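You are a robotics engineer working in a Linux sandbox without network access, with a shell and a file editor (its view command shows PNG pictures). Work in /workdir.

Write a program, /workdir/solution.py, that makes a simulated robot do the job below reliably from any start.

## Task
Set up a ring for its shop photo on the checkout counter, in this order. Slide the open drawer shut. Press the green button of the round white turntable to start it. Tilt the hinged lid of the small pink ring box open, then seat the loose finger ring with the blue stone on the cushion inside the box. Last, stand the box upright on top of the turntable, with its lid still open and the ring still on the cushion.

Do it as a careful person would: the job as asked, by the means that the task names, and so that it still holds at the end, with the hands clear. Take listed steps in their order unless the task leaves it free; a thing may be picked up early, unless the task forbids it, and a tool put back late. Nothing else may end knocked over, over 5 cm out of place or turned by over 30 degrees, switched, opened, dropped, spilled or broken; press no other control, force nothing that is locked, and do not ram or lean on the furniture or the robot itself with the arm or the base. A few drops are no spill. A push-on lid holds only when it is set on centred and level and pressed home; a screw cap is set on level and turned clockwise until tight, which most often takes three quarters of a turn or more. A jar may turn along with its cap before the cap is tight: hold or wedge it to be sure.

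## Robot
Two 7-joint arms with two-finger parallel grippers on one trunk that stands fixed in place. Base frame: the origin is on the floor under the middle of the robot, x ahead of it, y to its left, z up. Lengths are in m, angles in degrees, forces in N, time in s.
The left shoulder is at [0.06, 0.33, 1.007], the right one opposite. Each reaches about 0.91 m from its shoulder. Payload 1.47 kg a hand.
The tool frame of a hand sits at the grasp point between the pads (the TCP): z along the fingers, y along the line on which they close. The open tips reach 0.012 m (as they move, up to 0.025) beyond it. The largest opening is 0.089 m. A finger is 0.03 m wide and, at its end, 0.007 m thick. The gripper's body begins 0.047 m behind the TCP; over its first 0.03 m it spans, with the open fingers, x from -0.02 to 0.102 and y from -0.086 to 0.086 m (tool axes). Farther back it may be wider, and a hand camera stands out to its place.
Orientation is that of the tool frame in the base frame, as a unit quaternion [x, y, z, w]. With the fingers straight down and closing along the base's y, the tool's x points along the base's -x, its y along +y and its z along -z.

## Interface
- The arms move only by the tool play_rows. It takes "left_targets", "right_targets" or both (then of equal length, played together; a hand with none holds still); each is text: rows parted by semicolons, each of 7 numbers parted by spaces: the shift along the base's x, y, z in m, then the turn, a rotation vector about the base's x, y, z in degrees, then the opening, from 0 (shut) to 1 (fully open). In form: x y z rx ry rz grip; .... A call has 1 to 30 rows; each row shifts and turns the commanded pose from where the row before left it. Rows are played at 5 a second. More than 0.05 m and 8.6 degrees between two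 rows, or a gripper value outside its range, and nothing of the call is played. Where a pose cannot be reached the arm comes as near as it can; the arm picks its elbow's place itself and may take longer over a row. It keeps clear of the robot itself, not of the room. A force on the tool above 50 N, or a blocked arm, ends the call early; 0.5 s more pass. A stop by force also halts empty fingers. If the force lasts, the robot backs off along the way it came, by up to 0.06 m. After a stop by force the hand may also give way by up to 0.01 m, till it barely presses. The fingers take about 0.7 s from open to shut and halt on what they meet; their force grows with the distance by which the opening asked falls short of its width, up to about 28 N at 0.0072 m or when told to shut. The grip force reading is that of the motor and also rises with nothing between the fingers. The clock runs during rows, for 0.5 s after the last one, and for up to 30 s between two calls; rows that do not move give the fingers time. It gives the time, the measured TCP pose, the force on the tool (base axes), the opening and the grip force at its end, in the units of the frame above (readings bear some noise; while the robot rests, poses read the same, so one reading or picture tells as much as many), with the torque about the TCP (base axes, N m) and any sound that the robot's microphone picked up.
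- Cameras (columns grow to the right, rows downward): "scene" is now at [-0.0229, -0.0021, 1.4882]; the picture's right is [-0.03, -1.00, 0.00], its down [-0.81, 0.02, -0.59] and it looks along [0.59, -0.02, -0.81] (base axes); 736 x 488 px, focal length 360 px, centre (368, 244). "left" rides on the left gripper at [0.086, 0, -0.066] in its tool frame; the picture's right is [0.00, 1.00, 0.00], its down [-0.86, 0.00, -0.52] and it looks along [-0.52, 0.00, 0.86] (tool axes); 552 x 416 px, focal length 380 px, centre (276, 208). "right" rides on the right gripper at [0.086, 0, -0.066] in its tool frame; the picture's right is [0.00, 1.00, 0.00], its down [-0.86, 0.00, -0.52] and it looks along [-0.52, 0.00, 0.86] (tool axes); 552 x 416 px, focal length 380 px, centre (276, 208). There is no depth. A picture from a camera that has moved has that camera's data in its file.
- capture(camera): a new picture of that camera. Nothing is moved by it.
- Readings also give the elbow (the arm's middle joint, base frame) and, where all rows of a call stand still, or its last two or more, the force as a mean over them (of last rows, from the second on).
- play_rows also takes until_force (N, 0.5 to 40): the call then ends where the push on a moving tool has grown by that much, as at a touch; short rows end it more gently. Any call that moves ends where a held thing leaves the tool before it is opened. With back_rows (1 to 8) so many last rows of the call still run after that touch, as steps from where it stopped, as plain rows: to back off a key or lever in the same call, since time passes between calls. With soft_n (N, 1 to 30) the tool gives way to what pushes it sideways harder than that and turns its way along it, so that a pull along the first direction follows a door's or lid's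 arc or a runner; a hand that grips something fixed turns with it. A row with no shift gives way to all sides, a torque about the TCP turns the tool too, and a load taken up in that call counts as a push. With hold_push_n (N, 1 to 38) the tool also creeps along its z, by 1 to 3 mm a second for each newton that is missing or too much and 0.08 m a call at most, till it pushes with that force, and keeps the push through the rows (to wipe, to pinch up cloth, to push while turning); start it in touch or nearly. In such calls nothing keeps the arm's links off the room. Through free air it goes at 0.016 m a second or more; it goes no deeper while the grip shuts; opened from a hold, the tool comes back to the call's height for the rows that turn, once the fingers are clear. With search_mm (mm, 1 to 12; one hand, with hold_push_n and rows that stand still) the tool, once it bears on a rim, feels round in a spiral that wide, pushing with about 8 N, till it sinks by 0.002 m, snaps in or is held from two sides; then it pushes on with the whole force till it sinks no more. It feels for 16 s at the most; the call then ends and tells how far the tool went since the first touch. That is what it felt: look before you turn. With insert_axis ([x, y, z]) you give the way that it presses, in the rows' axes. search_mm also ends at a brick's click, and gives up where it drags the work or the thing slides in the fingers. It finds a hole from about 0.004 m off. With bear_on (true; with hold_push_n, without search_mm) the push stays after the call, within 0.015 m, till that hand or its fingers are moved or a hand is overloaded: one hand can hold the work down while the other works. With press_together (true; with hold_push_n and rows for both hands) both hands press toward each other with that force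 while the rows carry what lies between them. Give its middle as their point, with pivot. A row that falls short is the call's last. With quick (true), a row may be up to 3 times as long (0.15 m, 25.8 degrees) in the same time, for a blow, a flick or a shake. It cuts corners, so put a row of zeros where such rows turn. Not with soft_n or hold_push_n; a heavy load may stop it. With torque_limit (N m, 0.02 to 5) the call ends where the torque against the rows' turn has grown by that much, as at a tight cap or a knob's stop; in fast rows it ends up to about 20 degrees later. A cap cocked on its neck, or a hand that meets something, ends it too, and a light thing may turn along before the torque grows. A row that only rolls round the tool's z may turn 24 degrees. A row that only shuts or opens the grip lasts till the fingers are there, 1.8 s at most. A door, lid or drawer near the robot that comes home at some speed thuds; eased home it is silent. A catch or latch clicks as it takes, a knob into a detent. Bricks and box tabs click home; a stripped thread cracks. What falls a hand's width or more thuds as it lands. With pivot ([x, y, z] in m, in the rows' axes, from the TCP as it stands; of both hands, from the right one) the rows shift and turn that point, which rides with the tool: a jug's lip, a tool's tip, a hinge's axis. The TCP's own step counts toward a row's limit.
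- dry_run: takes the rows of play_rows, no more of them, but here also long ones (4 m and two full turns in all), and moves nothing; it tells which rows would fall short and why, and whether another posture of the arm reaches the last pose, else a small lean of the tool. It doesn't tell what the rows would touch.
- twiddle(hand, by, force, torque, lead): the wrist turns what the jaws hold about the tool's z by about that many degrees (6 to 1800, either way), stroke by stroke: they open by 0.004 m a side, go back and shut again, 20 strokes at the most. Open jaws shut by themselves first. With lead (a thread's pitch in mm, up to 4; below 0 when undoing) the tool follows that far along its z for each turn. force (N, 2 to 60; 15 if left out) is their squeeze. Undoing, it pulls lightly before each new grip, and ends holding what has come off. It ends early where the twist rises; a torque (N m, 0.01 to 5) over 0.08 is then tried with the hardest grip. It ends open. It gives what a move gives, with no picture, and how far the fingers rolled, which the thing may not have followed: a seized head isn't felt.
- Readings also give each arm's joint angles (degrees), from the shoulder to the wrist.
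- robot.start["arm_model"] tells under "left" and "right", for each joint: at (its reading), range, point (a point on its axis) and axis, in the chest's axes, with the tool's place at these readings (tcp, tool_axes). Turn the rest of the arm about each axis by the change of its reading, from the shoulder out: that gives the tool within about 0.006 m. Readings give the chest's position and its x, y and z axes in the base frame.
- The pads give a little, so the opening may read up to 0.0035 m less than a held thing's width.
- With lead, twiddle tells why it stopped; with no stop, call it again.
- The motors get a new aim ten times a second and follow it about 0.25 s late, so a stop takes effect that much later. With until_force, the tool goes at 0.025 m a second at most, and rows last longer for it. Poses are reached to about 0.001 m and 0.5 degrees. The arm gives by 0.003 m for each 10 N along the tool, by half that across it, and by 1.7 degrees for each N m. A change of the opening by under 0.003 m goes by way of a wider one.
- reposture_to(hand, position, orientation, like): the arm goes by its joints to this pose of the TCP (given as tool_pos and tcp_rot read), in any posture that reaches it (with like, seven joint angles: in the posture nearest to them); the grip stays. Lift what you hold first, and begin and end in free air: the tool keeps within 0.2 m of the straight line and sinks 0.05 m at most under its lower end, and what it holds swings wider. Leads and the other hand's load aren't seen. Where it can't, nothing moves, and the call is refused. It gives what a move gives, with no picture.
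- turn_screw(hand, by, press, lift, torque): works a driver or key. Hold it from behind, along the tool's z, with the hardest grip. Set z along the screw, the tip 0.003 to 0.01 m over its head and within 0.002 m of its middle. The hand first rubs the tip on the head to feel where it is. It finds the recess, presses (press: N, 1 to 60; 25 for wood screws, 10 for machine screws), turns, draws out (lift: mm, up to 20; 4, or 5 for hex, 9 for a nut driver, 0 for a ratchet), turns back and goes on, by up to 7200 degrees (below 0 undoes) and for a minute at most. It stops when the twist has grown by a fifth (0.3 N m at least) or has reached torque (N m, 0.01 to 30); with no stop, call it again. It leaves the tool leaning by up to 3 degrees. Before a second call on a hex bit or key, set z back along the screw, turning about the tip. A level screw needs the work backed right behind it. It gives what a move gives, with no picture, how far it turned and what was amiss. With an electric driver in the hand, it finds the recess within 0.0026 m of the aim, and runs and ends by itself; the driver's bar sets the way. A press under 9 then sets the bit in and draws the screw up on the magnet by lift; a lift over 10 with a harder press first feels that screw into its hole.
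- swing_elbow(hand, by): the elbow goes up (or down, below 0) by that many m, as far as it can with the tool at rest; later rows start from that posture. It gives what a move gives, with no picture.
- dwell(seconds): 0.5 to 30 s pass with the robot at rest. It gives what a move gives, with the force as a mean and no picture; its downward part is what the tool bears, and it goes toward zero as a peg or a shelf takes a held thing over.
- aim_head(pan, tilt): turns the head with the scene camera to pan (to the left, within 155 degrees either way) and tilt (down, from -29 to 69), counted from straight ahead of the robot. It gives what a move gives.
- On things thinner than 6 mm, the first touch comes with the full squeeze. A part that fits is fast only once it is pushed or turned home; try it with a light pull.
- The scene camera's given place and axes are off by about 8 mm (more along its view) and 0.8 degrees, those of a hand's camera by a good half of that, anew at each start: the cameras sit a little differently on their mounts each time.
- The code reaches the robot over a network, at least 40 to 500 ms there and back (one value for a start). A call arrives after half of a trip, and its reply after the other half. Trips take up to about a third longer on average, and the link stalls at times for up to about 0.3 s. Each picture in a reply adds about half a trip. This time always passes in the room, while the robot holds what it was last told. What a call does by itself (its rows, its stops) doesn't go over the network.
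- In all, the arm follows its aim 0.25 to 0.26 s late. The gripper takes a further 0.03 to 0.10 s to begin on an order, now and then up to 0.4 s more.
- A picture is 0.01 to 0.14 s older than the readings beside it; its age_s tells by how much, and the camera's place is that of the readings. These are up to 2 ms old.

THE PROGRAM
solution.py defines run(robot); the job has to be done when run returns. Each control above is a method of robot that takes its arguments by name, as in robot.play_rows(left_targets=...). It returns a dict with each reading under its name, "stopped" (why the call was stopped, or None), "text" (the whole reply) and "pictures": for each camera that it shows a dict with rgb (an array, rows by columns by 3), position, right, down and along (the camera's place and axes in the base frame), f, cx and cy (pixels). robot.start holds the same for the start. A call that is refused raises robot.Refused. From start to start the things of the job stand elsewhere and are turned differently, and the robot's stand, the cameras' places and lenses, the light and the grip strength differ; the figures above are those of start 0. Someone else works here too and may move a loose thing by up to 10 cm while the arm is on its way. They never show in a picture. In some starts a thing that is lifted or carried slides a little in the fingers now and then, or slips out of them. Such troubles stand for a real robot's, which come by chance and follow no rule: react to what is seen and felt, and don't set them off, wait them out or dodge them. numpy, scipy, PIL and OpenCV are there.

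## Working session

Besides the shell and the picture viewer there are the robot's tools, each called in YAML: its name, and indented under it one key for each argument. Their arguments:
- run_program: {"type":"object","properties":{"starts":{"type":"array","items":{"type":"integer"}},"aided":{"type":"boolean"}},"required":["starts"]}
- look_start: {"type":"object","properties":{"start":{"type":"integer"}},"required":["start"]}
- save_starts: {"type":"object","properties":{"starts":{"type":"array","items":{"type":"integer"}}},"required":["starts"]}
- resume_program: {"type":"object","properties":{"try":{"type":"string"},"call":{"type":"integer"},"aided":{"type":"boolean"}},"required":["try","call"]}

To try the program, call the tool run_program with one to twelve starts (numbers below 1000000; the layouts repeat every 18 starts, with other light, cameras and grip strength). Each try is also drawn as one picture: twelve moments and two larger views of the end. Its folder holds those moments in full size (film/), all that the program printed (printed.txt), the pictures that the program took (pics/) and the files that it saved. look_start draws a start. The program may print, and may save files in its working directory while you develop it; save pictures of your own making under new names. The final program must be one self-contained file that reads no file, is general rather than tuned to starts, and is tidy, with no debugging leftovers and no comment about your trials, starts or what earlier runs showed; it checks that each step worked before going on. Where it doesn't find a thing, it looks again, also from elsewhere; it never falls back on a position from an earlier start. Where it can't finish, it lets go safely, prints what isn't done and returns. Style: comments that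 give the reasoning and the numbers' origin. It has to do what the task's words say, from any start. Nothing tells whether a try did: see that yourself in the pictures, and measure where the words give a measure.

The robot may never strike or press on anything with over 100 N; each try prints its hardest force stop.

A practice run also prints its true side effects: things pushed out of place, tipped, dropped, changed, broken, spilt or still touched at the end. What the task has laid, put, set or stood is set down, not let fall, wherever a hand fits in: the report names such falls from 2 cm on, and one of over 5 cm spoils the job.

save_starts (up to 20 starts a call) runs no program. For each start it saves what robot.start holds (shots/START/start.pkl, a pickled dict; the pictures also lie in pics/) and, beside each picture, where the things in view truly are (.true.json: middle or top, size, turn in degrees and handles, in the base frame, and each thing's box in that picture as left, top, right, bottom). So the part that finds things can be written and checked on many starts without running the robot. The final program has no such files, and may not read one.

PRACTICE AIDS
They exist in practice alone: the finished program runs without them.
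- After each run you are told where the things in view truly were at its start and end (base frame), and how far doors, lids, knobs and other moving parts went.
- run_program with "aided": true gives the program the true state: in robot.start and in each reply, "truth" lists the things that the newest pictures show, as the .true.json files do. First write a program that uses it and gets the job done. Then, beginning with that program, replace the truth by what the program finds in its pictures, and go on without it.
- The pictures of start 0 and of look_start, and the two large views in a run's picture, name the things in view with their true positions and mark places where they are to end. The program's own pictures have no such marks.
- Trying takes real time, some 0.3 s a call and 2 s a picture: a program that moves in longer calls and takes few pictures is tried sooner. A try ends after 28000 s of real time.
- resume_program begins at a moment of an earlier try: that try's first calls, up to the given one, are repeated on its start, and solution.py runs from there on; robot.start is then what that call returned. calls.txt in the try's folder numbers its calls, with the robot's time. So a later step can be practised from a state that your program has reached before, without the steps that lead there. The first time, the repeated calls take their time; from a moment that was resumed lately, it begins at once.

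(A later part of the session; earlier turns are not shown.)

```bash
cd /workdir; f=runs/013_start144/log.txt; n=$(grep -n ">> swing_lid" $f | head -1 | cut -d: -f1); sed -n "$((n-3)),$((n+45))p" $f | cut -c1-170; grep -h lid_gapes runs/013_*/log.txt
```

```text
   . fit_box (V10,arr,0.86) = (Box([0.5157, 0.0157, 0.86],f27.5,lid0.0),0.2582)
   . find_ring (V10,[0.5133, 0.0179, 0.86],0.1997,) = None
<< look_at_box  = (Box([0.5157, 0.0157, 0.86],f27.5,lid0.0),None)
>> swing_lid (,Box([0.5157, 0.0157, 0.86],f27.5,lid0.0),58)
   109.7 [0.5166, 0.0166, 0.9797] h28 t-22 err [0.5, 0.7, -0.3] F [0.7, 0.2, -0.5] w 0.0699 [40, 47, -11, 46, 10, 110, 5]  
   111.4 [0.5146, 0.0161, 0.9458] h28 t-22 err [-1.5, 0.2, -1.2] F [-0.1, -0.3, 0.0] w 0.0699 [42, 44, -11, 56, 10, 103, 5]  
   114.5 [0.5163, 0.0167, 0.9122] h28 t-22 err [0.2, 0.8, 0.2] F [-0.2, 0.0, 0.3] w 0.0699 [42, 45, -11, 60, 10, 98, 4]  
   115.5 [0.5163, 0.0168, 0.9123] h28 t-22 err [0.2, 0.9, 0.3] F [-0.1, -0.9, -0.1] w 0.0562 [42, 45, -11, 60, 10, 98, 4]  
   117.1 [0.5162, 0.0168, 0.9123] h28 t-22 err [0.1, 0.9, 0.3] F [0.3, -0.7, -0.7] w 0.0499 [42, 45, -11, 60, 10, 98, 4]  
   119.8 [0.5167, 0.0175, 0.912] h28 t-22 err [0.6, 1.6, 3.0] F [-1.5, -0.9, 4.9] w 0.0499 [42, 45, -10, 60, 10, 98, 4]  
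   121.9 [0.5115, 0.0149, 0.9166] h28 t-10 err [-0.0, 1.3, 2.9] F [-0.8, -0.5, 5.7] w 0.0499 [46, 30, -12, 83, 8, 78, 5]  
   . lid_gapes (V11) = True
   124.2 [0.5059, 0.0117, 0.9188] h28 t1 err [-0.3, 0.9, 1.9] F [0.1, -0.6, 3.6] w 0.0499 [48, 19, -12, 101, 5, 59, 6]  
   126.3 [0.5, 0.0077, 0.9186] h28 t13 err [-0.4, -0.1, 0.9] F [0.6, -1.4, 0.4] w 0.0499 [51, 11, -13, 116, 1, 41, 10]  
   128.4 [0.4946, 0.0055, 0.9165] h28 t24 err [0.1, 0.8, 0.0] F [0.1, 0.5, -0.9] w 0.0499 [53, 6, -14, 129, -8, 22, 18]  
   130.4 [0.4881, 0.0026, 0.9127] h28 t36 err [-0.5, 1.0, -0.9] F [0.5, 0.0, 0.2] w 0.0499 [56, 4, -22, 137, -38, 5, 44]  
   131.9 [0.4883, 0.0039, 0.9124] h28 t36 err [0.2, 1.3, -0.3] F [0.0, 1.1, -1.1] w 0.0499 [56, 4, -22, 137, -38, 5, 44]  
   133.0 [0.4883, 0.0039, 0.9124] h28 t36 err [0.2, 1.3, -0.3] F [1.0, -0.1, 0.3] w 0.0705 [56, 4, -22, 137, -38, 5, 44]  
<< swing_lid  = None
<< open_lid  = None
>> look_at_box ()
   135.1 [0.4871, 0.0026, 0.9795] h28 t36 err [-1.0, 0.0, -0.5] F [-0.1, 0.8, -0.1] w 0.0888 [57, -5, -19, 135, -27, 16, 33]  
   137.1 [0.4828, -0.0071, 0.9939] h37 t31 err [-1.2, 1.2, -0.2] F [-0.5, 0.1, 0.4] w 0.0888 [62, -8, -24, 133, -7, 23, 5]  
   . fit_box (V12,arr,0.86) = (Box([0.496, 0.0065, 0.86],f117.2,lid0.0),1.69)
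   . find_ring (V12,[0.5147, 0.0172, 0.86],0.1997,) = None
   140.8 [0.483, -0.007, 1.0589] h37 t31 err [-1.0, 1.3, -0.2] F [-0.8, 0.2, -0.7] w 0.0888 [65, -12, -26, 126, -9, 35, 6]  
   . fit_box (V13,arr,0.86) = (Box([0.4976, 0.0059, 0.86],f115.9,lid0.0),1.852)
   . find_ring (V13,[0.5137, 0.0173, 0.86],0.255,) = None
   144.6 [0.508, -0.0617, 1.0579] h31 t31 err [-0.9, 0.6, -1.2] F [-0.9, 0.9, 0.1] w 0.0888 [60, -14, -28, 128, -12, 35, 8]  
   . fit_box (V14,arr,0.86) = (Box([0.4974, 0.0079, 0.86],f117.0,lid0.0),2.082)
   . find_ring (V14,[0.5414, -0.0405, 0.86],0.255,) = ([0.6734, -0.1265, 0.86],220)
   149.0 [0.5134, 0.1104, 1.0594] h44 t31 err [-1.1, 0.0, 0.3] F [0.2, 0.4, -0.4] w 0.0888 [65, 9, -22, 104, 6, 37, -4]  
   . fit_box (V15,arr,0.86) = (Box([0.4951, 0.0033, 0.86],f116.7,lid0.0),0.8934)
   . find_ring (V15,[0.5406, 0.1387, 0.86],0.255,) = None
   153.1 [0.463, -0.0171, 0.9951] h37 t31 err [-0.5, 3.8, 1.0] F [0.1, 0.4, 0.4] w 0.0888 [64, -13, -26, 137, -12, 23, 9]  
   . fit_box (V16,arr,0.86) = (Box([0.4971, 0.0072, 0.86],f117.6,lid0.0),1.702)
   . find_ring (V16,[0.4945, 0.0085, 0.86],0.1997,) = None
   157.4 [0.502, -0.2324, 1.0591] h13 t31 err [-2.2, -1.7, -0.0] F [-0.1, -0.5, -0.6] w 0.0888 [44, -31, -28, 139, -24, 39, 17]  
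   . find_ring (V17,[0.54, -0.2227, 0.86],0.255,) = None
   162.1 [0.7281, -0.0567, 1.057] h22 t31 err [1.9, 0.4, -2.1] F [-0.6, 0.5, 0.3] w 0.0888 [45, 30, -31, 78, 22, 46, -12]  
   . find_ring (V18,[0.7643, -0.0415, 0.86],0.255,) = ([0.6743, -0.1255, 0.86],40)
   166.2 [0.697, 0.0934, 1.0585] h34 t31 err [0.4, -0.4, -0.6] F [0.5, 0.0, 0.3] w 0.0888 [48, 40, -24, 60, 20, 52, -9]  
   . find_ring (V19,[0.7301, 0.1166, 0.86],0.255,) = None
   170.5 [0.5164, 0.2787, 1.0587] h53 t31 err [3.1, 0.6, -0.4] F [-0.1, -0.5, -0.6] w 0.0888 [65, 38, -20, 62, 16, 50, -8]  
   . find_ring (V20,[0.5406, 0.3109, 0.86],0.255,) = None
   176.4 [0.7246, -0.2291, 1.0603] h9 t31 err [0.9, -1.1, 1.2] F [-0.4, 0.8, -0.4] w 0.0888 [42, 20, -40, 93, 20, 41, -12]  
   . find_ring (V21,[0.7623, -0.223, 0.86],0.255,) = ([0.6733, -0.127, 0.86],215)
   181.7 [0.6226, 0.19, 1.0584] h43 t31 err [-0.9, 0.6, -0.7] F [-0.1, -0.3, 0.1] w 0.0888 [56, 40, -24, 60, 20, 52, -9]  
   . find_ring (V22,[0.6522, 0.2171, 0.86],0.255,) = None
   . lid_gapes (V11) = True
   . lid_gapes (V11) = True
   . lid_gapes (V12) = False
   . lid_gapes (V15) = False
   . lid_gapes (V18) = False
   . lid_gapes (V21) = False
   . lid_gapes (V24) = False
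   . lid_gapes (V27) = False
   . lid_gapes (V30) = False
   . lid_gapes (V33) = False
   . lid_gapes (V36) = False
   . lid_gapes (V39) = False
   . lid_gapes (V42) = False
   . lid_gapes (V45) = False
   . lid_gapes (V48) = False
   . lid_gapes (V51) = False
   . lid_gapes (V54) = False
   . lid_gapes (V57) = False
   . lid_gapes (V60) = False
   . lid_gapes (V63) = True
   . lid_gapes (V11) = True
   . lid_gapes (V12) = True
   . lid_gapes (V15) = True
```

```bash
cd /workdir && grep -c lid_gapes runs/013_*/log.txt; python3 dev/mont.py 3 0.75 runs/012_start127/v12.png runs/013_start146/v11.png runs/013_start150/v63.png runs/013_start144/v11.png runs/013_start152/v11.png runs/013_start150/v12.png 2>&1 | tail -2; cat dev/mont.py
```

```text
runs/013_start144/log.txt:1
runs/013_start146/log.txt:1
runs/013_start150/log.txt:18
runs/013_start152/log.txt:1
runs/013_start155/log.txt:1
runs/013_start160/log.txt:1
                               ~~~^^^^^^^^^^^^^
ValueError: invalid literal for int() with base 10: '0.75'
import sys
from PIL import Image, ImageDraw
out,cols,scale=sys.argv[1],int(sys.argv[2]),float(sys.argv[3]); fs=sys.argv[4:]
ims=[Image.open(f).convert('RGB') for f in fs]
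ims=[i.resize((int(i.width*scale),int(i.height*scale)),Image.LANCZOS) for i in ims]
w=max(i.width for i in ims);h=max(i.height for i in ims)
W=Image.new('RGB',(w*cols,h*((len(ims)+cols-1)//cols)))
for k,(i,f) in enumerate(zip(ims,fs)):
    ImageDraw.Draw(i).text((3,3),'/'.join(f.split('/')[-3:]),fill=(255,255,0)); W.paste(i,((k%cols)*w,(k//cols)*h))
W.save(out)
```

```bash
cd /workdir && python3 dev/mont.py pics/m.png 3 0.8 runs/012_start127/v12.png runs/013_start146/v11.png runs/013_start150/v63.png runs/013_start144/v11.png runs/013_start152/v11.png runs/013_start150/v12.png
```

```text
(no output)
```

View /workdir/pics/m.png

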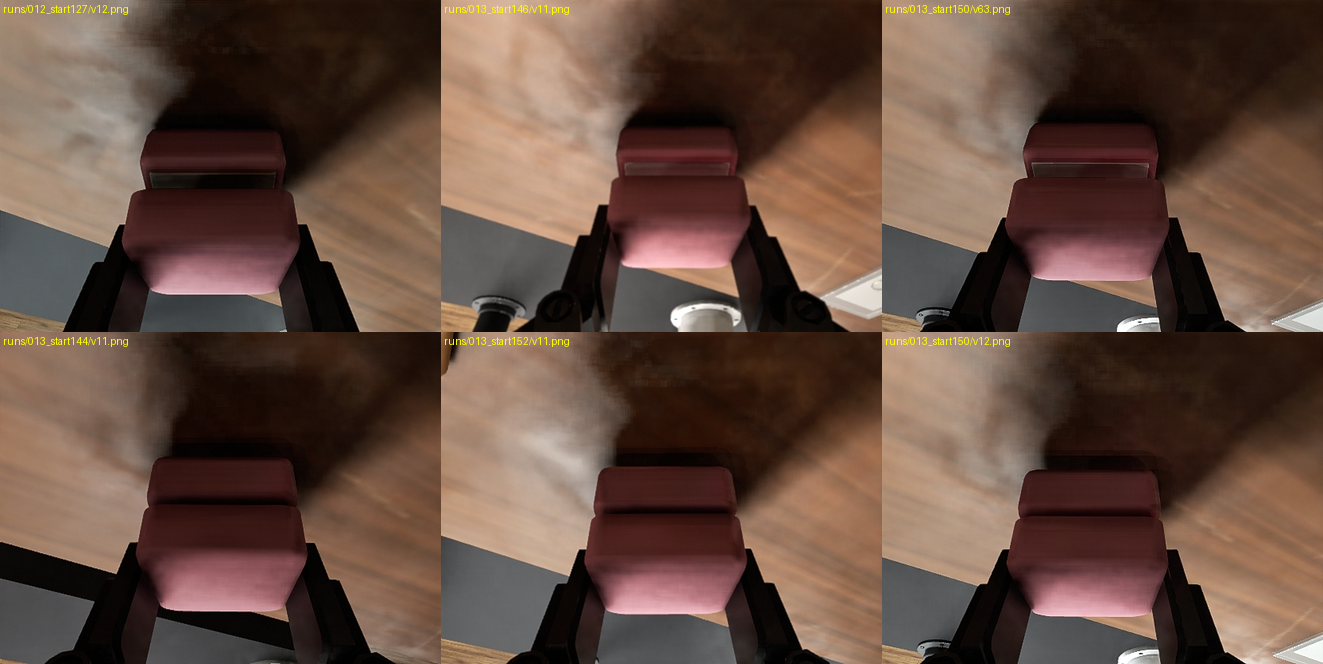

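```bash
cd /workdir && f=runs/013_start150/log.txt; n=$(grep -n "lid_gapes" $f | head -1 | cut -d: -f1); sed -n "$((n-2)),$((n+48))p" $f | cut -c1-170 | grep -v find_ring; echo ======; f=runs/013_start146/log.txt; n=$(grep -n ">> seat_ring" $f | head -1 | cut -d: -f1); sed -n "$((n)),\$p" $f | cut -c1-200 | grep -v "find_ring.*None" | head -120
```

```text
   121.0 [0.4295, 0.0084, 0.9115] h32 t-22 err [1.3, 2.0, 2.5] F [-1.3, -1.5, 6.7] w 0.05 [33, 27, 10, 89, 0, 86, 11]  
   123.1 [0.4245, 0.0061, 0.9162] h32 t-10 err [0.7, 2.4, 2.5] F [-0.1, -0.5, 5.3] w 0.05 [32, 16, 10, 104, -1, 71, 11]  
   . lid_gapes (V12) = False
   125.1 [0.4293, 0.0078, 0.9116] h32 t-22 err [1.1, 1.4, -0.4] F [0.3, 1.2, -0.5] w 0.05 [35, 27, 7, 89, 1, 86, 10]  
   126.6 [0.4304, 0.0097, 0.9116] h32 t-22 err [1.1, 1.9, 0.0] F [-1.0, 0.9, 1.7] w 0.05 [35, 27, 7, 88, 1, 86, 10]  
   127.6 [0.4304, 0.0097, 0.9115] h32 t-22 err [1.1, 1.9, -0.1] F [-1.1, -0.4, -0.2] w 0.07 [35, 27, 7, 88, 1, 86, 10]  
<< swing_lid  = None
<< open_lid  = None
>> look_at_box ()
   129.8 [0.4292, 0.0097, 0.9791] h32 t-22 err [-0.1, 1.9, -0.9] F [-0.4, -0.1, -0.4] w 0.0888 [35, 25, 8, 80, 1, 96, 11]  
   133.1 [0.3979, -0.0186, 0.9939] h42 t31 err [-0.6, 2.1, -0.2] F [0.1, 0.1, 0.9] w 0.0888 [36, -21, 6, 146, 5, 25, -4]  
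   . fit_box (V13,arr,0.86) = (Box([0.4288, 0.008, 0.86],f31.9,lid0.0),0.1187)
<< look_at_box  = (Box([0.4288, 0.008, 0.86],f31.9,lid0.0),None)
>> open_lid (,Box([0.4288, 0.008, 0.86],f31.9,lid0.0))
>> move_box (,Box([0.4288, 0.008, 0.86],f31.9,lid0.0))
>> free_spot (,[0.4288, 0.008, 0.86],0.06,None)
<< free_spot  = [0.4279, 0.008, 0.86]
   139.3 [0.4288, 0.0098, 0.9802] h-58 t0 err [0.0, 1.8, 0.2] F [0.7, -0.1, -0.2] w 0.072 [18, 6, 26, 108, -3, 66, 102]  
   141.2 [0.4284, 0.0099, 0.9358] h-58 t0 err [-0.4, 1.9, 0.2] F [-0.6, 0.1, 0.3] w 0.072 [18, 8, 26, 113, -4, 59, 103]  
   144.3 [0.4284, 0.0099, 0.9003] h-58 t0 err [-0.4, 1.9, -0.3] F [0.8, -0.6, -2.0] w 0.072 [19, 11, 25, 116, -6, 54, 104]  
   146.1 [0.4284, 0.0098, 0.9005] h-58 t0 err [-0.4, 1.8, -0.1] F [0.6, 0.6, 0.3] w 0.0521 [19, 11, 25, 116, -6, 54, 104]  
   147.6 [0.4284, 0.0093, 0.9148] h-58 t0 err [-0.4, 1.3, -0.8] F [-0.3, -0.2, -0.4] w 0.0521 [19, 10, 25, 115, -5, 56, 104]  
   149.0 [0.4284, 0.0093, 0.9146] h-58 t0 err [0.5, 1.3, -1.0] F [0.0, 0.7, -0.2] w 0.0521 [19, 10, 25, 115, -5, 56, 104]  
   155.3 [0.4278, 0.0102, 0.9155] h122 t0 err [-0.1, 2.2, -0.1] F [-1.0, -0.4, -0.1] w 0.0521 [5, 11, 40, 115, -9, 56, -73]  
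>> set_down (,0.9006,0.072)
   158.0 [0.4276, 0.0096, 0.9006] h122 t-0 err [-0.3, 1.6, 8.0] F [0.5, -0.1, 0.8] w 0.0521 [5, 13, 40, 116, -10, 54, -72] stopped in row 10 (right hand): the force on th
   159.4 [0.4276, 0.0095, 0.9005] h122 t-0 err [0.0, -0.1, -0.1] F [1.1, 0.5, -0.4] w 0.0717 [5, 13, 40, 116, -10, 55, -72]  
   161.5 [0.4285, 0.0086, 0.9798] h122 t-0 err [0.9, -1.0, -0.2] F [-0.2, -0.2, 0.0] w 0.0717 [4, 7, 41, 108, -5, 67, -76]  
<< set_down  = None
<< move_box  = True
>> look_at_box ()
   165.6 [0.3986, -0.0193, 0.9944] h43 t31 err [-0.1, -0.4, 0.3] F [-0.5, 0.5, 0.0] w 0.0891 [-1, -28, 42, 144, 38, 31, -28]  
   . fit_box (V14,arr,0.86) = (Box([0.4271, 0.0096, 0.86],f31.9,lid0.0),0.129)
<< look_at_box  = (Box([0.4271, 0.0096, 0.86],f31.9,lid0.0),None)
>> swing_lid (,Box([0.4271, 0.0096, 0.86],f31.9,lid0.0),58)
   169.9 [0.4292, 0.0095, 0.9793] h32 t-22 err [1.7, -0.3, -0.7] F [-0.7, -0.7, -0.1] w 0.0699 [3, 35, 55, 79, -19, 100, 26]  
   171.6 [0.4289, 0.0111, 0.9461] h32 t-22 err [1.4, 1.3, -0.9] F [-1.3, 0.3, -0.7] w 0.0699 [3, 36, 54, 84, -20, 95, 26]  
   174.7 [0.4279, 0.01, 0.912] h32 t-22 err [0.4, 0.2, 0.0] F [-0.8, 0.2, 0.1] w 0.0699 [1, 38, 54, 88, -22, 90, 27]  
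   175.8 [0.428, 0.01, 0.912] h32 t-22 err [0.5, 0.2, 0.0] F [-0.8, 0.2, -0.7] w 0.0559 [1, 38, 54, 88, -22, 90, 27]  
   177.3 [0.428, 0.01, 0.9121] h32 t-22 err [0.5, 0.2, 0.1] F [0.4, 0.5, -0.3] w 0.0497 [1, 38, 54, 88, -22, 90, 27]  
   180.1 [0.428, 0.0099, 0.912] h32 t-22 err [0.5, 0.1, 3.0] F [-1.5, -0.8, 5.6] w 0.0497 [2, 38, 54, 88, -22, 90, 27]  
   182.2 [0.4238, 0.0073, 0.9167] h32 t-10 err [0.7, 0.2, 3.0] F [-1.2, 0.0, 8.5] w 0.0497 [-8, 27, 59, 103, -20, 74, 26]  
   . lid_gapes (V15) = False
   184.2 [0.4285, 0.0086, 0.912] h32 t-22 err [1.0, -1.2, 0.0] F [0.4, -0.5, 1.7] w 0.0497 [1, 38, 54, 88, -21, 90, 26]  
   185.7 [0.4289, 0.0083, 0.912] h32 t-22 err [0.4, -0.3, 0.0] F [-1.1, -0.5, 2.1] w 0.0497 [1, 38, 53, 88, -21, 90, 26]  
   187.0 [0.4289, 0.0084, 0.911] h32 t-22 err [0.4, -0.2, -1.0] F [-0.1, -0.3, 0.8] w 0.0699 [1, 38, 53, 88, -21, 90, 26]  
<< swing_lid  = None
<< open_lid  = None
>> look_at_box ()
======
>> seat_ring (,Box([0.4397, -0.0133, 0.86],f31.1,lid94.9),None)
>> look_at_ring ()
   192.4 [0.6392, 0.0296, 1.0569] h32 t31 err [-0.1, -0.4, -2.2] F [-0.3, -0.2, -0.9] w 0.0887 [32, 18, -1, 91, 0, 40, 0]  
   . find_ring (V14,[0.6693, 0.0549, 0.86],0.255,) = ([0.7293, -0.0941, 0.86],240)
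   196.8 [0.6923, -0.1089, 1.0579] h19 t31 err [0.4, -1.6, -1.2] F [0.6, -0.2, -0.8] w 0.0887 [24, 16, -5, 94, 2, 39, -2]  
   . find_ring (V15,[0.7275, -0.0898, 0.86],0.255,) = ([0.7315, -0.0958, 0.86],235)
<< look_at_ring  = ([0.7315, -0.0958, 0.86],235)
>> ring_grasp (,([0.7315, -0.0958, 0.86],235),Box([0.4397, -0.0133, 0.86],f31.1,lid94.9),0.038)
<< ring_grasp  = ([0.7345, -0.0928, 0.8871],45,15)
>> pick_ring (,([0.7315, -0.0958, 0.86],235),[0.7345, -0.0928, 0.8871],45,15,0.038)
   201.6 [0.7346, -0.0936, 0.9781] h45 t15 err [0.1, -0.8, -1.9] F [-0.7, 0.0, -0.2] w 0.0377 [18, 42, -2, 60, 8, 66, -30]  
   . find_ring (V16,[0.7315, -0.0958, 0.86],0.03) = ([0.7315, -0.0948, 0.86],210)
   205.1 [0.7349, -0.0919, 0.9033] h45 t15 err [0.4, -0.1, -1.8] F [0.4, 0.4, 0.6] w 0.0377 [18, 43, -1, 69, 9, 55, -32]  
   208.2 [0.735, -0.0918, 0.8874] h45 t15 err [0.5, 0.0, 6.3] F [-0.1, 0.0, -0.3] w 0.0381 [18, 44, -1, 70, 9, 53, -32] stopped in row 11 (right hand): the force on the tool changed by as much as was 
   210.0 [0.7352, -0.092, 0.889] h45 t15 err [0.2, -0.2, -0.4] F [0.4, 0.1, 0.6] w 0.0374 [18, 44, -1, 70, 9, 53, -32]  
   211.4 [0.7351, -0.092, 0.8888] h45 t15 err [0.1, -0.2, -0.6] F [0.0, -0.1, -0.6] w 0.0212 [18, 44, -1, 70, 9, 53, -32]  
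<< pick_ring  = [-0.0119, -0.0, 0.0273]
   213.9 [0.7357, -0.0925, 0.9792] h45 t15 err [0.7, -0.7, -0.8] F [0.3, 0.6, -0.1] w 0.0212 [18, 42, -1, 59, 8, 66, -30]  
>> lay_ring_in_box (,[-0.0119, -0.0, 0.0273])
   218.5 [0.4502, -0.0063, 0.9794] h31 t0 err [-0.6, 0.3, -0.6] F [0.2, -0.5, 0.6] w 0.0212 [37, 7, 3, 107, -1, 66, 9]  
   . follow_box (V17,Box([0.4397, -0.0133, 0.86],f31.1,lid94.9)) = Box([0.4407, -0.0133, 0.86],f31.1,lid94.9)
   221.6 [0.451, -0.0066, 0.9246] h31 t0 err [-0.8, 0.0, -0.7] F [0.7, 0.7, 0.2] w 0.0212 [37, 9, 3, 113, -1, 57, 9]  
>> set_down (,0.9093,0.034)
   224.4 [0.4515, -0.006, 0.9112] h31 t0 err [-0.3, 0.6, 9.9] F [0.5, -0.2, 0.6] w 0.0212 [37, 10, 3, 114, -1, 55, 9] stopped in row 9 (right hand): the force on the tool changed by as much as was ask
   226.0 [0.4516, -0.0059, 0.9112] h31 t0 err [0.1, 0.1, 0.0] F [0.1, 0.5, 0.9] w 0.0343 [37, 11, 3, 114, -1, 56, 9]  
   228.5 [0.4515, -0.0072, 0.9799] h31 t0 err [0.0, -1.2, -0.1] F [0.3, 0.2, 0.4] w 0.0343 [36, 7, 4, 107, 0, 66, 8]  
<< set_down  = None
<< lay_ring_in_box  = None
<< seat_ring  = None
>> look_at_box ()
   231.5 [0.4092, -0.0396, 0.9932] h40 t31 err [-0.0, -0.9, -0.9] F [0.1, 0.2, -0.7] w 0.0884 [38, -22, 2, 147, 2, 24, -1]  
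   . fit_box (V18,arr,0.86) = (Box([0.4399, -0.0135, 0.86],f31.1,lid94.8),0.1974)
   . find_ring (V18,[0.4399, -0.0135, 0.882],0.03) = ([0.4404, -0.013, 0.882],90)
<< look_at_box  = (Box([0.4399, -0.0135, 0.86],f31.1,lid94.8),([0.4404, -0.013, 0.882],90))
>> stand_box (,Box([0.4399, -0.0135, 0.86],f31.1,lid94.8))
   235.7 [0.4045, -0.0357, 0.9795] h31 t14 err [0.1, -0.7, -0.5] F [0.6, -0.1, 0.6] w 0.0724 [34, -13, 7, 133, -1, 46, 11]  
   237.4 [0.4043, -0.0355, 0.9682] h31 t14 err [-0.1, -0.5, -0.7] F [0.3, -0.2, -0.3] w 0.0724 [34, -12, 7, 134, -1, 44, 11]  
   241.4 [0.404, -0.0358, 0.9192] h31 t14 err [-0.4, -0.8, 0.3] F [0.3, -0.3, -0.6] w 0.0724 [34, -8, 7, 139, -2, 36, 12]  
   242.8 [0.4042, -0.036, 0.9184] h31 t14 err [-0.2, -1.0, -0.5] F [0.1, -0.1, 0.1] w 0.0563 [34, -8, 7, 139, -2, 35, 12]  
   244.7 [0.4042, -0.036, 0.9187] h31 t14 err [-0.2, -1.0, -0.2] F [0.0, -0.1, -0.5] w 0.0501 [34, -8, 7, 139, -2, 36, 12]  
   247.5 [0.4046, -0.035, 0.9866] h32 t14 err [0.2, -0.0, -0.3] F [0.0, 0.4, -0.6] w 0.0501 [34, -13, 7, 132, -1, 48, 10]  
   252.4 [0.637, 0.0274, 0.9863] h32 t14 err [-0.8, -1.7, -0.6] F [-4.6, -1.4, 0.6] w 0.0501 [29, 32, 4, 74, -2, 61, 1]  
   255.3 [0.6375, 0.0269, 0.9704] h32 t13 err [-0.3, -2.2, 11.5] F [-1.9, -1.5, 0.2] w 0.0501 [29, 32, 4, 77, -3, 58, 1] stopped in row 10 (right hand): the force on the tool changed by as much as was
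   258.3 [0.6067, 0.0101, 1.0611] h32 t13 err [-0.2, 2.2, 0.7] F [0.0, -0.2, 0.0] w 0.0884 [28, 23, 5, 76, -2, 68, 1]  
>> box_on_plate ()
   260.8 [0.64, 0.0311, 1.0889] h32 t31 err [0.7, 1.1, -0.2] F [0.4, -1.0, 0.3] w 0.0884 [28, 18, 5, 86, -2, 44, 2]  
   . fit_box (V19,arr,0.91) = (Box([0.6358, 0.0233, 0.91],f129.2,lid0.0),3.336)
   . fit_box (V20,arr,0.91) = (Box([0.6345, 0.0256, 0.91],f115.4,lid0.0),2.699)
   . fit_box (V21,arr,0.91) = (Box([0.6352, 0.0246, 0.91],f121.7,lid0.0),2.729)
   . fit_box (V22,arr,0.91) = (Box([0.6358, 0.0234, 0.91],f129.2,lid0.0),3.814)
   . fit_box (V23,arr,0.91) = (Box([0.6356, 0.0234, 0.91],f129.2,lid0.0),2.794)
<< box_on_plate  = False
<< stand_box  = False
>> look_at_box ()
   278.4 [0.4095, -0.038, 0.9944] h40 t31 err [0.1, 1.0, 0.3] F [-1.0, -0.1, 0.2] w 0.0884 [32, -23, 8, 147, 7, 24, -5]  
   282.6 [0.4099, -0.0378, 1.0591] h40 t31 err [0.5, 1.2, -0.0] F [0.7, -0.7, 0.6] w 0.0884 [31, -27, 8, 139, 7, 36, -5]  
   286.6 [0.4118, -0.062, 1.0588] h37 t31 err [0.6, 1.0, -0.3] F [-0.1, 0.9, -0.1] w 0.0884 [30, -30, 7, 142, 6, 36, -4]  
   291.8 [0.4184, 0.1112, 1.0591] h51 t31 err [0.6, 1.0, -0.0] F [0.1, -0.5, 0.1] w 0.0884 [34, -4, 16, 118, 2, 34, -1]  
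   . fit_box (V28,arr,0.86) = (Box([0.6299, 0.0135, 0.86],f-28.9,lid73.5),7.018)
   297.9 [0.4045, -0.2287, 1.0589] h16 t31 err [-0.2, 1.4, -0.2] F [0.8, 0.5, 0.1] w 0.0884 [18, -49, -1, 153, -2, 44, 2]  
   303.8 [0.6276, -0.0547, 1.0591] h26 t31 err [0.5, 1.6, -0.0] F [-0.5, 0.3, 0.5] w 0.0884 [22, 8, 4, 105, -1, 36, 1]  
   . fit_box (V30,arr,0.86) = (Box([0.624, 0.0221, 0.86],f-144.9,lid82.6),3.596)
   309.5 [0.6315, 0.1177, 1.059] h38 t31 err [-0.0, 1.2, -0.1] F [1.2, -0.7, -0.7] w 0.0884 [32, 28, 9, 77, -6, 44, 4]  
   . fit_box (V31,arr,0.86) = (Box([0.62, 0.0101, 0.86],f-143.9,lid42.8),1.048)
   316.0 [0.6236, -0.2245, 1.0584] h10 t31 err [-0.2, 1.7, -0.7] F [0.1, 0.6, 0.5] w 0.0884 [14, -3, -3, 118, 0, 34, 0]  
   . fit_box (V32,arr,0.86) = (Box([0.6265, 0.0276, 0.86],f73.9,lid55.0),5.229)
   323.3 [0.4217, 0.2867, 1.0592] h60 t31 err [-1.0, -0.1, 0.1] F [0.4, 0.8, -0.3] w 0.0884 [45, 26, 19, 81, -12, 44, 7]  
   . fit_box (V33,arr,0.86) = (Box([0.3378, 0.493, 0.86],f120.7,lid77.2),21.64)
   331.4 [0.403, -0.392, 1.0589] h-10 t31 err [-0.7, -0.0, -0.2] F [0.7, -0.3, 0.5] w 0.0884 [7, -53, -14, 154, -19, 48, 14]  
   339.0 [0.5818, 0.2335, 1.0592] h47 t31 err [0.3, 0.3, 0.1] F [-0.3, 0.1, -0.2] w 0.0884 [38, 40, 15, 59, -12, 51, 5]  
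   346.1 [0.6233, -0.3923, 1.0586] h-7 t31 err [-0.1, 2.2, -0.5] F [-0.3, 0.0, 0.1] w 0.0884 [3, -4, -10, 119, -1, 34, 1]  
>> let_go ()
   352.8 [0.2506, -0.4211, 1.1503] h90 t0 err [0.6, -1.1, 0.3] F [-0.4, 1.2, 0.4] w 0.0884 [16, -53, -18, 123, -15, 107, -89]  
<< let_go  = None
```

```bash
cd /workdir && python3 dev/mont.py pics/m.png 3 0.8 runs/013_start150/v15.png runs/013_start150/v18.png runs/013_start150/v21.png runs/013_start146/v18.png runs/013_start146/v19.png runs/013_start146/v16.png; ls runs/013_start146/film
```

```text
00_0s.png
01_18s.png
02_44s.png
03_64s.png
04_83s.png
05_110s.png
06_135s.png
07_170s.png
08_205s.png
09_245s.png
10_310s.png
11_353s.png
```

View /workdir/pics/m.png

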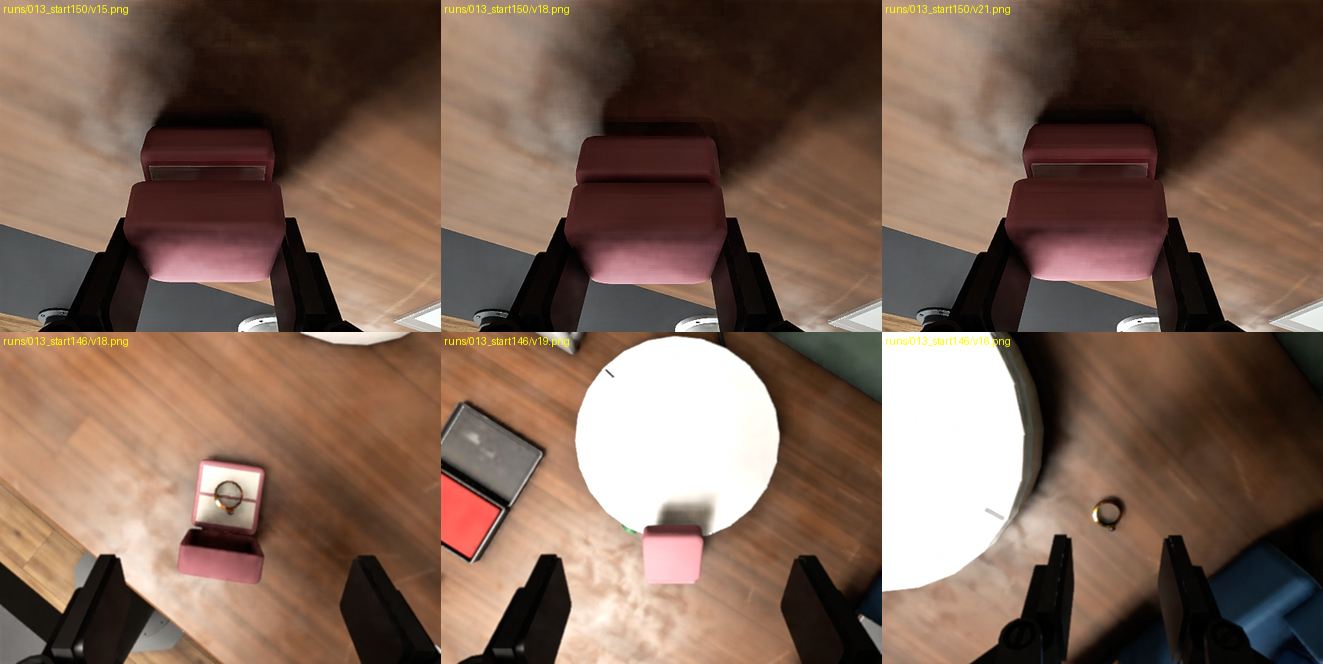

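View /workdir/runs/013_start146/film.png

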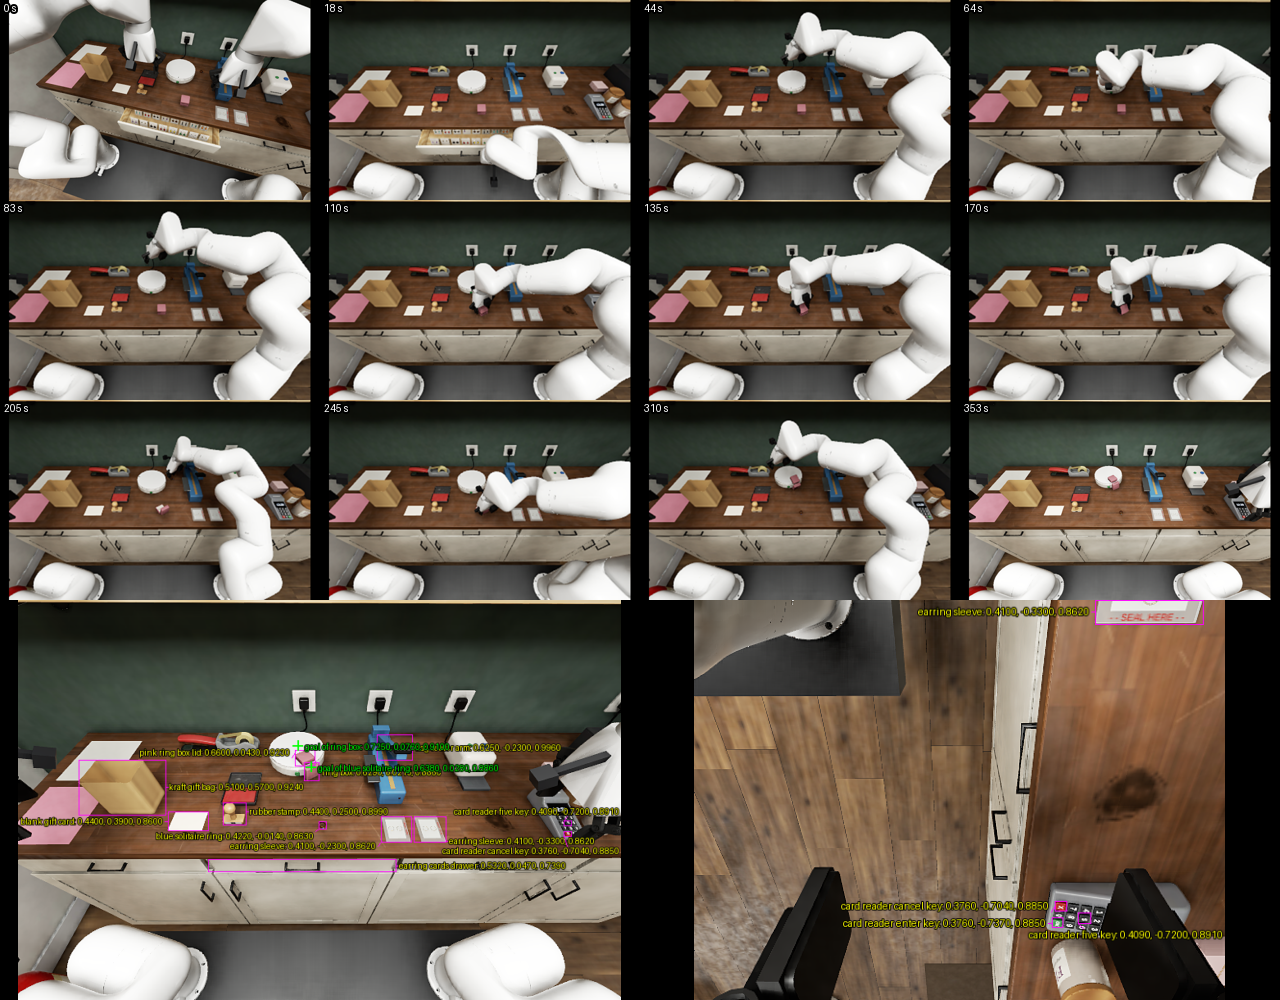

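```bash
cd /workdir && for f in runs/013_*/log.txt; do echo $f; grep -A2 ">> set_down" $f | grep "stopped\|err" | grep -v "err \[[-0-9., ]*, -\?0\.[0-9]\]" | cut -c1-100 | awk '{print $1,$4,$10,$11,$16,$17}' | tr '\n' '|'; echo; done; f=runs/013_start146/log.txt; grep "fit_box\|>> move_box\|free_spot" $f | head -20 | cut -c1-120; grep -n "" runs/013_start146/calls.txt | sed -n 100,118p
```

```text
runs/013_start144/log.txt
97.8 0.9037] 11.1] F 0.0523 [49,|
runs/013_start146/log.txt
108.2 0.9] 7.4] F 0.05 [21,|224.4 0.9112] 9.9] F 0.0212 [37,|
runs/013_start150/log.txt
98.7 0.9012] 8.6] F 0.0519 [48,|158.0 0.9006] 8.0] F 0.0521 [5,|217.5 0.9012] 8.6] F 0.052 [-84,|275.5 0.9018] 9.2] F 0.0519 [-106,|334.1 0.9011] 8.5] F 0.052 [-109,|393.0 0.9018] 9.2] F 0.0519 [-109,|452.4 0.9012] 8.6] F 0.052 [-108,|511.7 0.8995] 6.9] F 0.052 [-106,|571.7 0.8996] 7.0] F 0.0519 [-106,|630.2 0.8994] 6.8] F 0.0522 [-67,|690.7 0.9007] 8.1] F 0.0521 [-109,|749.0 0.9003] 7.7] F 0.0521 [-67,|807.8 0.8985] 5.9] F 0.052 [15,|866.3 0.9002] 7.6] F 0.0522 [56,|925.7 0.9002] 7.6] F 0.0523 [43,|984.4 0.9013] 8.7] F 0.052 [-7,|1042.6 0.9011] 8.5] F 0.0518 [-82,|1101.5 0.8999] 7.3] F 0.0518 [-106,|1203.8 0.912] 10.8] F 0.0222 [-10,|
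runs/013_start152/log.txt
102.2 0.9059] 13.3] F 0.0501 [51,|
runs/013_start155/log.txt
99.7 0.8904] -2.2] F 0.0516 [160,|
runs/013_start160/log.txt
76.2 0.899] 6.4] F 0.0521 [45,|144.3 0.9004] 7.8] F 0.0499 [32,|
   . fit_box (V1,arr,0.86) = (Box([0.3897, 0.7199, 0.86],f2.8,lid0.0),74.02)
   . fit_box (V1,arr,0.86) = (Box([0.4421, -0.015, 0.86],f2.6,lid42.5),0.5195)
   . fit_box (V1,arr,0.86) = (Box([0.4194, -0.72, 0.86],f128.5,lid0.0),23.83)
   . fit_box (V4,arr,0.86) = (Box([0.4352, -0.0151, 0.86],f-91.0,lid51.0),0.6942)
   . fit_box (V5,arr,0.86) = (Box([0.4349, -0.0163, 0.86],f0.7,lid0.0),0.6071)
   . fit_box (V6,arr,0.86) = (Box([0.4341, -0.0154, 0.86],f0.2,lid0.0),0.5252)
   . fit_box (V9,arr,0.86) = (Box([0.4337, -0.0161, 0.86],f0.5,lid0.0),0.1812)
>> move_box (,Box([0.4337, -0.0161, 0.86],f0.5,lid0.0))
>> free_spot (,[0.4337, -0.0161, 0.86],0.06,None)
<< free_spot  = [0.4278, -0.019, 0.86]
   . fit_box (V10,arr,0.86) = (Box([0.4274, -0.0212, 0.86],f31.2,lid0.0),0.2169)
   . fit_box (V12,arr,0.86) = (Box([0.4341, -0.017, 0.86],f30.6,lid58.3),0.1503)
   . fit_box (V13,arr,0.86) = (Box([0.4397, -0.0133, 0.86],f31.1,lid94.9),0.2058)
   . fit_box (V18,arr,0.86) = (Box([0.4399, -0.0135, 0.86],f31.1,lid94.8),0.1974)
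   . fit_box (V19,arr,0.91) = (Box([0.6358, 0.0233, 0.91],f129.2,lid0.0),3.336)
   . fit_box (V20,arr,0.91) = (Box([0.6345, 0.0256, 0.91],f115.4,lid0.0),2.699)
   . fit_box (V21,arr,0.91) = (Box([0.6352, 0.0246, 0.91],f121.7,lid0.0),2.729)
   . fit_box (V22,arr,0.91) = (Box([0.6358, 0.0234, 0.91],f129.2,lid0.0),3.814)
   . fit_box (V23,arr,0.91) = (Box([0.6356, 0.0234, 0.91],f129.2,lid0.0),2.794)
   . fit_box (V28,arr,0.86) = (Box([0.6299, 0.0135, 0.86],f-28.9,lid73.5),7.018)
100:100 241.4 s play_rows
101:101 242.8 s play_rows
102:102 244.7 s play_rows
103:103 247.5 s play_rows
104:104 252.4 s play_rows
105:105 255.3 s play_rows
106:106 258.3 s play_rows
107:107 260.8 s play_rows
108:108 261.2 s capture
109:109 263.5 s dwell
110:110 264.0 s capture
111:111 266.3 s dwell
112:112 266.7 s capture
113:113 268.9 s dwell
114:114 269.3 s capture
115:115 271.6 s dwell
116:116 272.1 s capture
117:117 274.2 s dwell
118:118 274.8 s capture
```

```bash
cd /workdir && for s in 155 152 144; do f=runs/013_start$s/log.txt; n=$(grep -n ">> move_box" $f | head -1 | cut -d: -f1); sed -n "$((n-3)),$((n+20))p" $f | cut -c1-175 | grep -v "find_ring\|^>> free\|^>> set_\|^<< set_\|^>> look\|^>> open"; echo; done
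```

```text
<< look_at_box  = (Box([0.5651, -0.1318, 0.86],f19.6,lid0.0),None)
>> move_box (,Box([0.5651, -0.1318, 0.86],f19.6,lid0.0))
<< free_spot  = [0.563, -0.021, 0.86]
   84.4 [0.5657, -0.1334, 0.9706] h110 t0 err [0.6, -1.6, -9.4] F [0.8, -0.3, -0.7] w 0.0718 [144, -73, -74, 93, -71, 105, -48]  
   86.3 [0.5666, -0.1336, 0.9268] h110 t0 err [1.5, -1.8, -8.8] F [-0.6, 0.8, 0.4] w 0.0718 [142, -76, -77, 98, -74, 100, -47]  
   89.5 [0.5662, -0.1342, 0.8904] h110 t0 err [1.1, -2.4, -10.2] F [-0.6, -0.3, 0.3] w 0.0718 [141, -79, -80, 100, -77, 98, -46]  
   91.3 [0.5662, -0.1342, 0.8905] h110 t0 err [1.1, -2.4, -10.1] F [-0.7, 0.1, 0.5] w 0.0516 [141, -79, -80, 100, -77, 98, -46]  
   92.8 [0.5654, -0.1329, 0.9052] h110 t0 err [0.3, -1.1, -10.4] F [0.5, -0.1, -1.2] w 0.0516 [142, -77, -79, 99, -76, 99, -47]  
   95.3 [0.5638, -0.0222, 0.9056] h110 t0 err [0.8, -1.2, -10.0] F [-0.3, -0.7, 0.6] w 0.0516 [160, -75, -83, 87, -76, 98, -42]  
   96.8 [0.5633, -0.0221, 0.905] h117 t0 err [0.3, -1.1, -10.6] F [0.5, 0.0, 0.6] w 0.0516 [160, -76, -82, 87, -77, 99, -48]  
   99.7 [0.5635, -0.0225, 0.8904] h117 t-0 err [0.5, -1.5, -2.2] F [0.8, 0.2, -0.4] w 0.0516 [160, -77, -83, 88, -77, 97, -48] stopped in row 10 (right hand): the force on the
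   101.1 [0.5635, -0.0226, 0.8904] h117 t-0 err [0.0, -0.1, 0.0] F [0.5, -1.0, 0.4] w 0.072 [160, -77, -83, 88, -77, 97, -48]  
   103.5 [0.564, -0.0226, 0.9815] h117 t-0 err [0.5, -0.1, 1.5] F [0.1, 0.0, 0.2] w 0.072 [163, -69, -79, 78, -71, 104, -51]  
<< move_box  = True
   107.8 [0.53, -0.0414, 0.9949] h32 t31 err [0.9, 0.4, 0.8] F [-0.7, 0.6, 0.2] w 0.0888 [132, -71, -71, 122, -87, 74, 49]  
   . fit_box (V11,arr,0.86) = (Box([0.5624, -0.0201, 0.86],f26.7,lid0.0),0.1309)
<< look_at_box  = (Box([0.5624, -0.0201, 0.86],f26.7,lid0.0),None)

<< look_at_box  = (Box([0.3561, 0.19, 0.86],f-26.9,lid0.0),None)
>> move_box (,Box([0.3561, 0.19, 0.86],f-26.9,lid0.0))
<< free_spot  = [0.4129, 0.13, 0.86]
   86.0 [0.3569, 0.1888, 0.9796] h-27 t0 err [0.8, -1.2, -0.4] F [-0.6, 0.1, -0.3] w 0.0716 [66, 25, -7, 82, 3, 73, 86]  
   87.9 [0.3567, 0.1884, 0.9347] h-27 t0 err [0.6, -1.6, -0.9] F [-0.9, 0.4, -0.1] w 0.0716 [66, 26, -6, 87, 3, 66, 85]  
   91.1 [0.3563, 0.1882, 0.9013] h-27 t0 err [0.2, -1.8, 0.7] F [0.2, 0.0, -0.4] w 0.0716 [65, 28, -6, 91, 3, 62, 85]  
   92.9 [0.3564, 0.1882, 0.9004] h-27 t0 err [0.3, -1.8, -0.2] F [-0.3, 0.5, 0.6] w 0.0501 [65, 28, -6, 91, 3, 62, 85]  
   94.4 [0.3564, 0.1881, 0.9154] h-27 t0 err [0.3, -1.9, -0.2] F [-0.6, 0.5, 0.2] w 0.0501 [65, 27, -6, 90, 3, 64, 85]  
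   96.8 [0.4133, 0.1278, 0.9144] h-27 t0 err [0.4, -2.2, -1.2] F [0.4, -0.2, -0.4] w 0.0501 [59, 23, -8, 95, 3, 62, 77]  
   99.9 [0.4136, 0.128, 0.9154] h32 t0 err [0.7, -2.0, -0.2] F [0.2, 0.5, -0.5] w 0.0501 [51, 23, 2, 95, -1, 62, 21]  
   102.2 [0.4144, 0.1287, 0.9059] h32 t0 err [1.5, -1.3, 13.3] F [-0.1, -1.2, 0.3] w 0.0501 [51, 24, 2, 96, -1, 60, 21] stopped in row 8 (right hand): the force on the tool ch
   103.3 [0.414, 0.1275, 0.9058] h32 t0 err [-0.4, -1.2, -0.1] F [0.7, -0.3, -0.9] w 0.0719 [51, 24, 2, 96, -1, 60, 21]  
   105.5 [0.4149, 0.1287, 0.9796] h32 t0 err [0.5, 0.0, -0.4] F [0.0, 0.0, -0.1] w 0.0719 [51, 21, 2, 88, -1, 71, 21]  
<< move_box  = True
   108.4 [0.3885, 0.0975, 0.9944] h53 t31 err [-0.2, -1.0, 0.3] F [0.3, 0.2, -0.5] w 0.0886 [50, -6, 2, 131, 1, 23, -1]  
   . fit_box (V10,arr,0.86) = (Box([0.4127, 0.1276, 0.86],f32.2,lid0.0),0.1642)
<< look_at_box  = (Box([0.4127, 0.1276, 0.86],f32.2,lid0.0),None)

<< look_at_box  = (Box([0.4846, 0.0443, 0.86],f122.7,lid0.0),None)
>> move_box (,Box([0.4846, 0.0443, 0.86],f122.7,lid0.0))
<< free_spot  = [0.513, 0.018, 0.86]
   81.7 [0.4846, 0.0458, 0.9818] h33 t0 err [-0.0, 1.5, 1.8] F [-0.6, -1.0, 0.4] w 0.0721 [65, 20, -28, 91, 10, 71, 2]  
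   83.6 [0.4862, 0.0442, 0.9373] h33 t0 err [1.6, -0.1, 1.7] F [0.3, 0.0, -0.7] w 0.0721 [64, 22, -27, 96, 11, 65, 2]  
   86.7 [0.4855, 0.0452, 0.902] h33 t0 err [0.9, 0.9, 1.4] F [0.3, 0.8, -0.1] w 0.0721 [64, 24, -26, 99, 12, 60, 1]  
   88.4 [0.4854, 0.0455, 0.9028] h33 t0 err [0.8, 1.2, 2.2] F [-0.2, 0.0, 1.4] w 0.0523 [64, 24, -26, 99, 12, 60, 1]  
   89.9 [0.4852, 0.0448, 0.9166] h33 t0 err [0.6, 0.5, 1.0] F [0.9, -0.4, -0.4] w 0.0523 [64, 23, -26, 98, 11, 61, 1]  
   91.6 [0.5141, 0.0183, 0.9179] h33 t0 err [1.1, 0.3, 2.3] F [0.0, -0.6, 0.3] w 0.0523 [60, 24, -27, 96, 12, 62, -3]  
   95.2 [0.514, 0.018, 0.9166] h118 t0 err [1.0, -0.0, 1.0] F [0.9, 0.4, 0.7] w 0.0523 [49, 22, -14, 97, 6, 61, -84]  
   97.8 [0.5136, 0.0182, 0.9037] h118 t0 err [0.6, 0.2, 11.1] F [-1.1, 0.8, -0.1] w 0.0523 [49, 23, -13, 98, 6, 60, -84] stopped in row 9 (right hand): the force on the tool c
   99.2 [0.5143, 0.0184, 0.9038] h118 t0 err [0.7, 0.2, 0.1] F [-1.0, -0.2, -0.1] w 0.0717 [49, 24, -13, 97, 6, 60, -84]  
   101.2 [0.5137, 0.017, 0.9797] h118 t0 err [0.1, -1.2, -0.3] F [0.4, -0.2, 0.2] w 0.0717 [48, 20, -13, 90, 5, 71, -83]  
<< move_box  = True
   105.3 [0.482, -0.0068, 0.9949] h38 t31 err [0.5, -0.6, 0.8] F [-0.5, 0.6, -0.3] w 0.089 [46, -7, -9, 133, -2, 23, 1]  
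   . fit_box (V10,arr,0.86) = (Box([0.5157, 0.0157, 0.86],f27.5,lid0.0),0.2582)
<< look_at_box  = (Box([0.5157, 0.0157, 0.86],f27.5,lid0.0),None)
```

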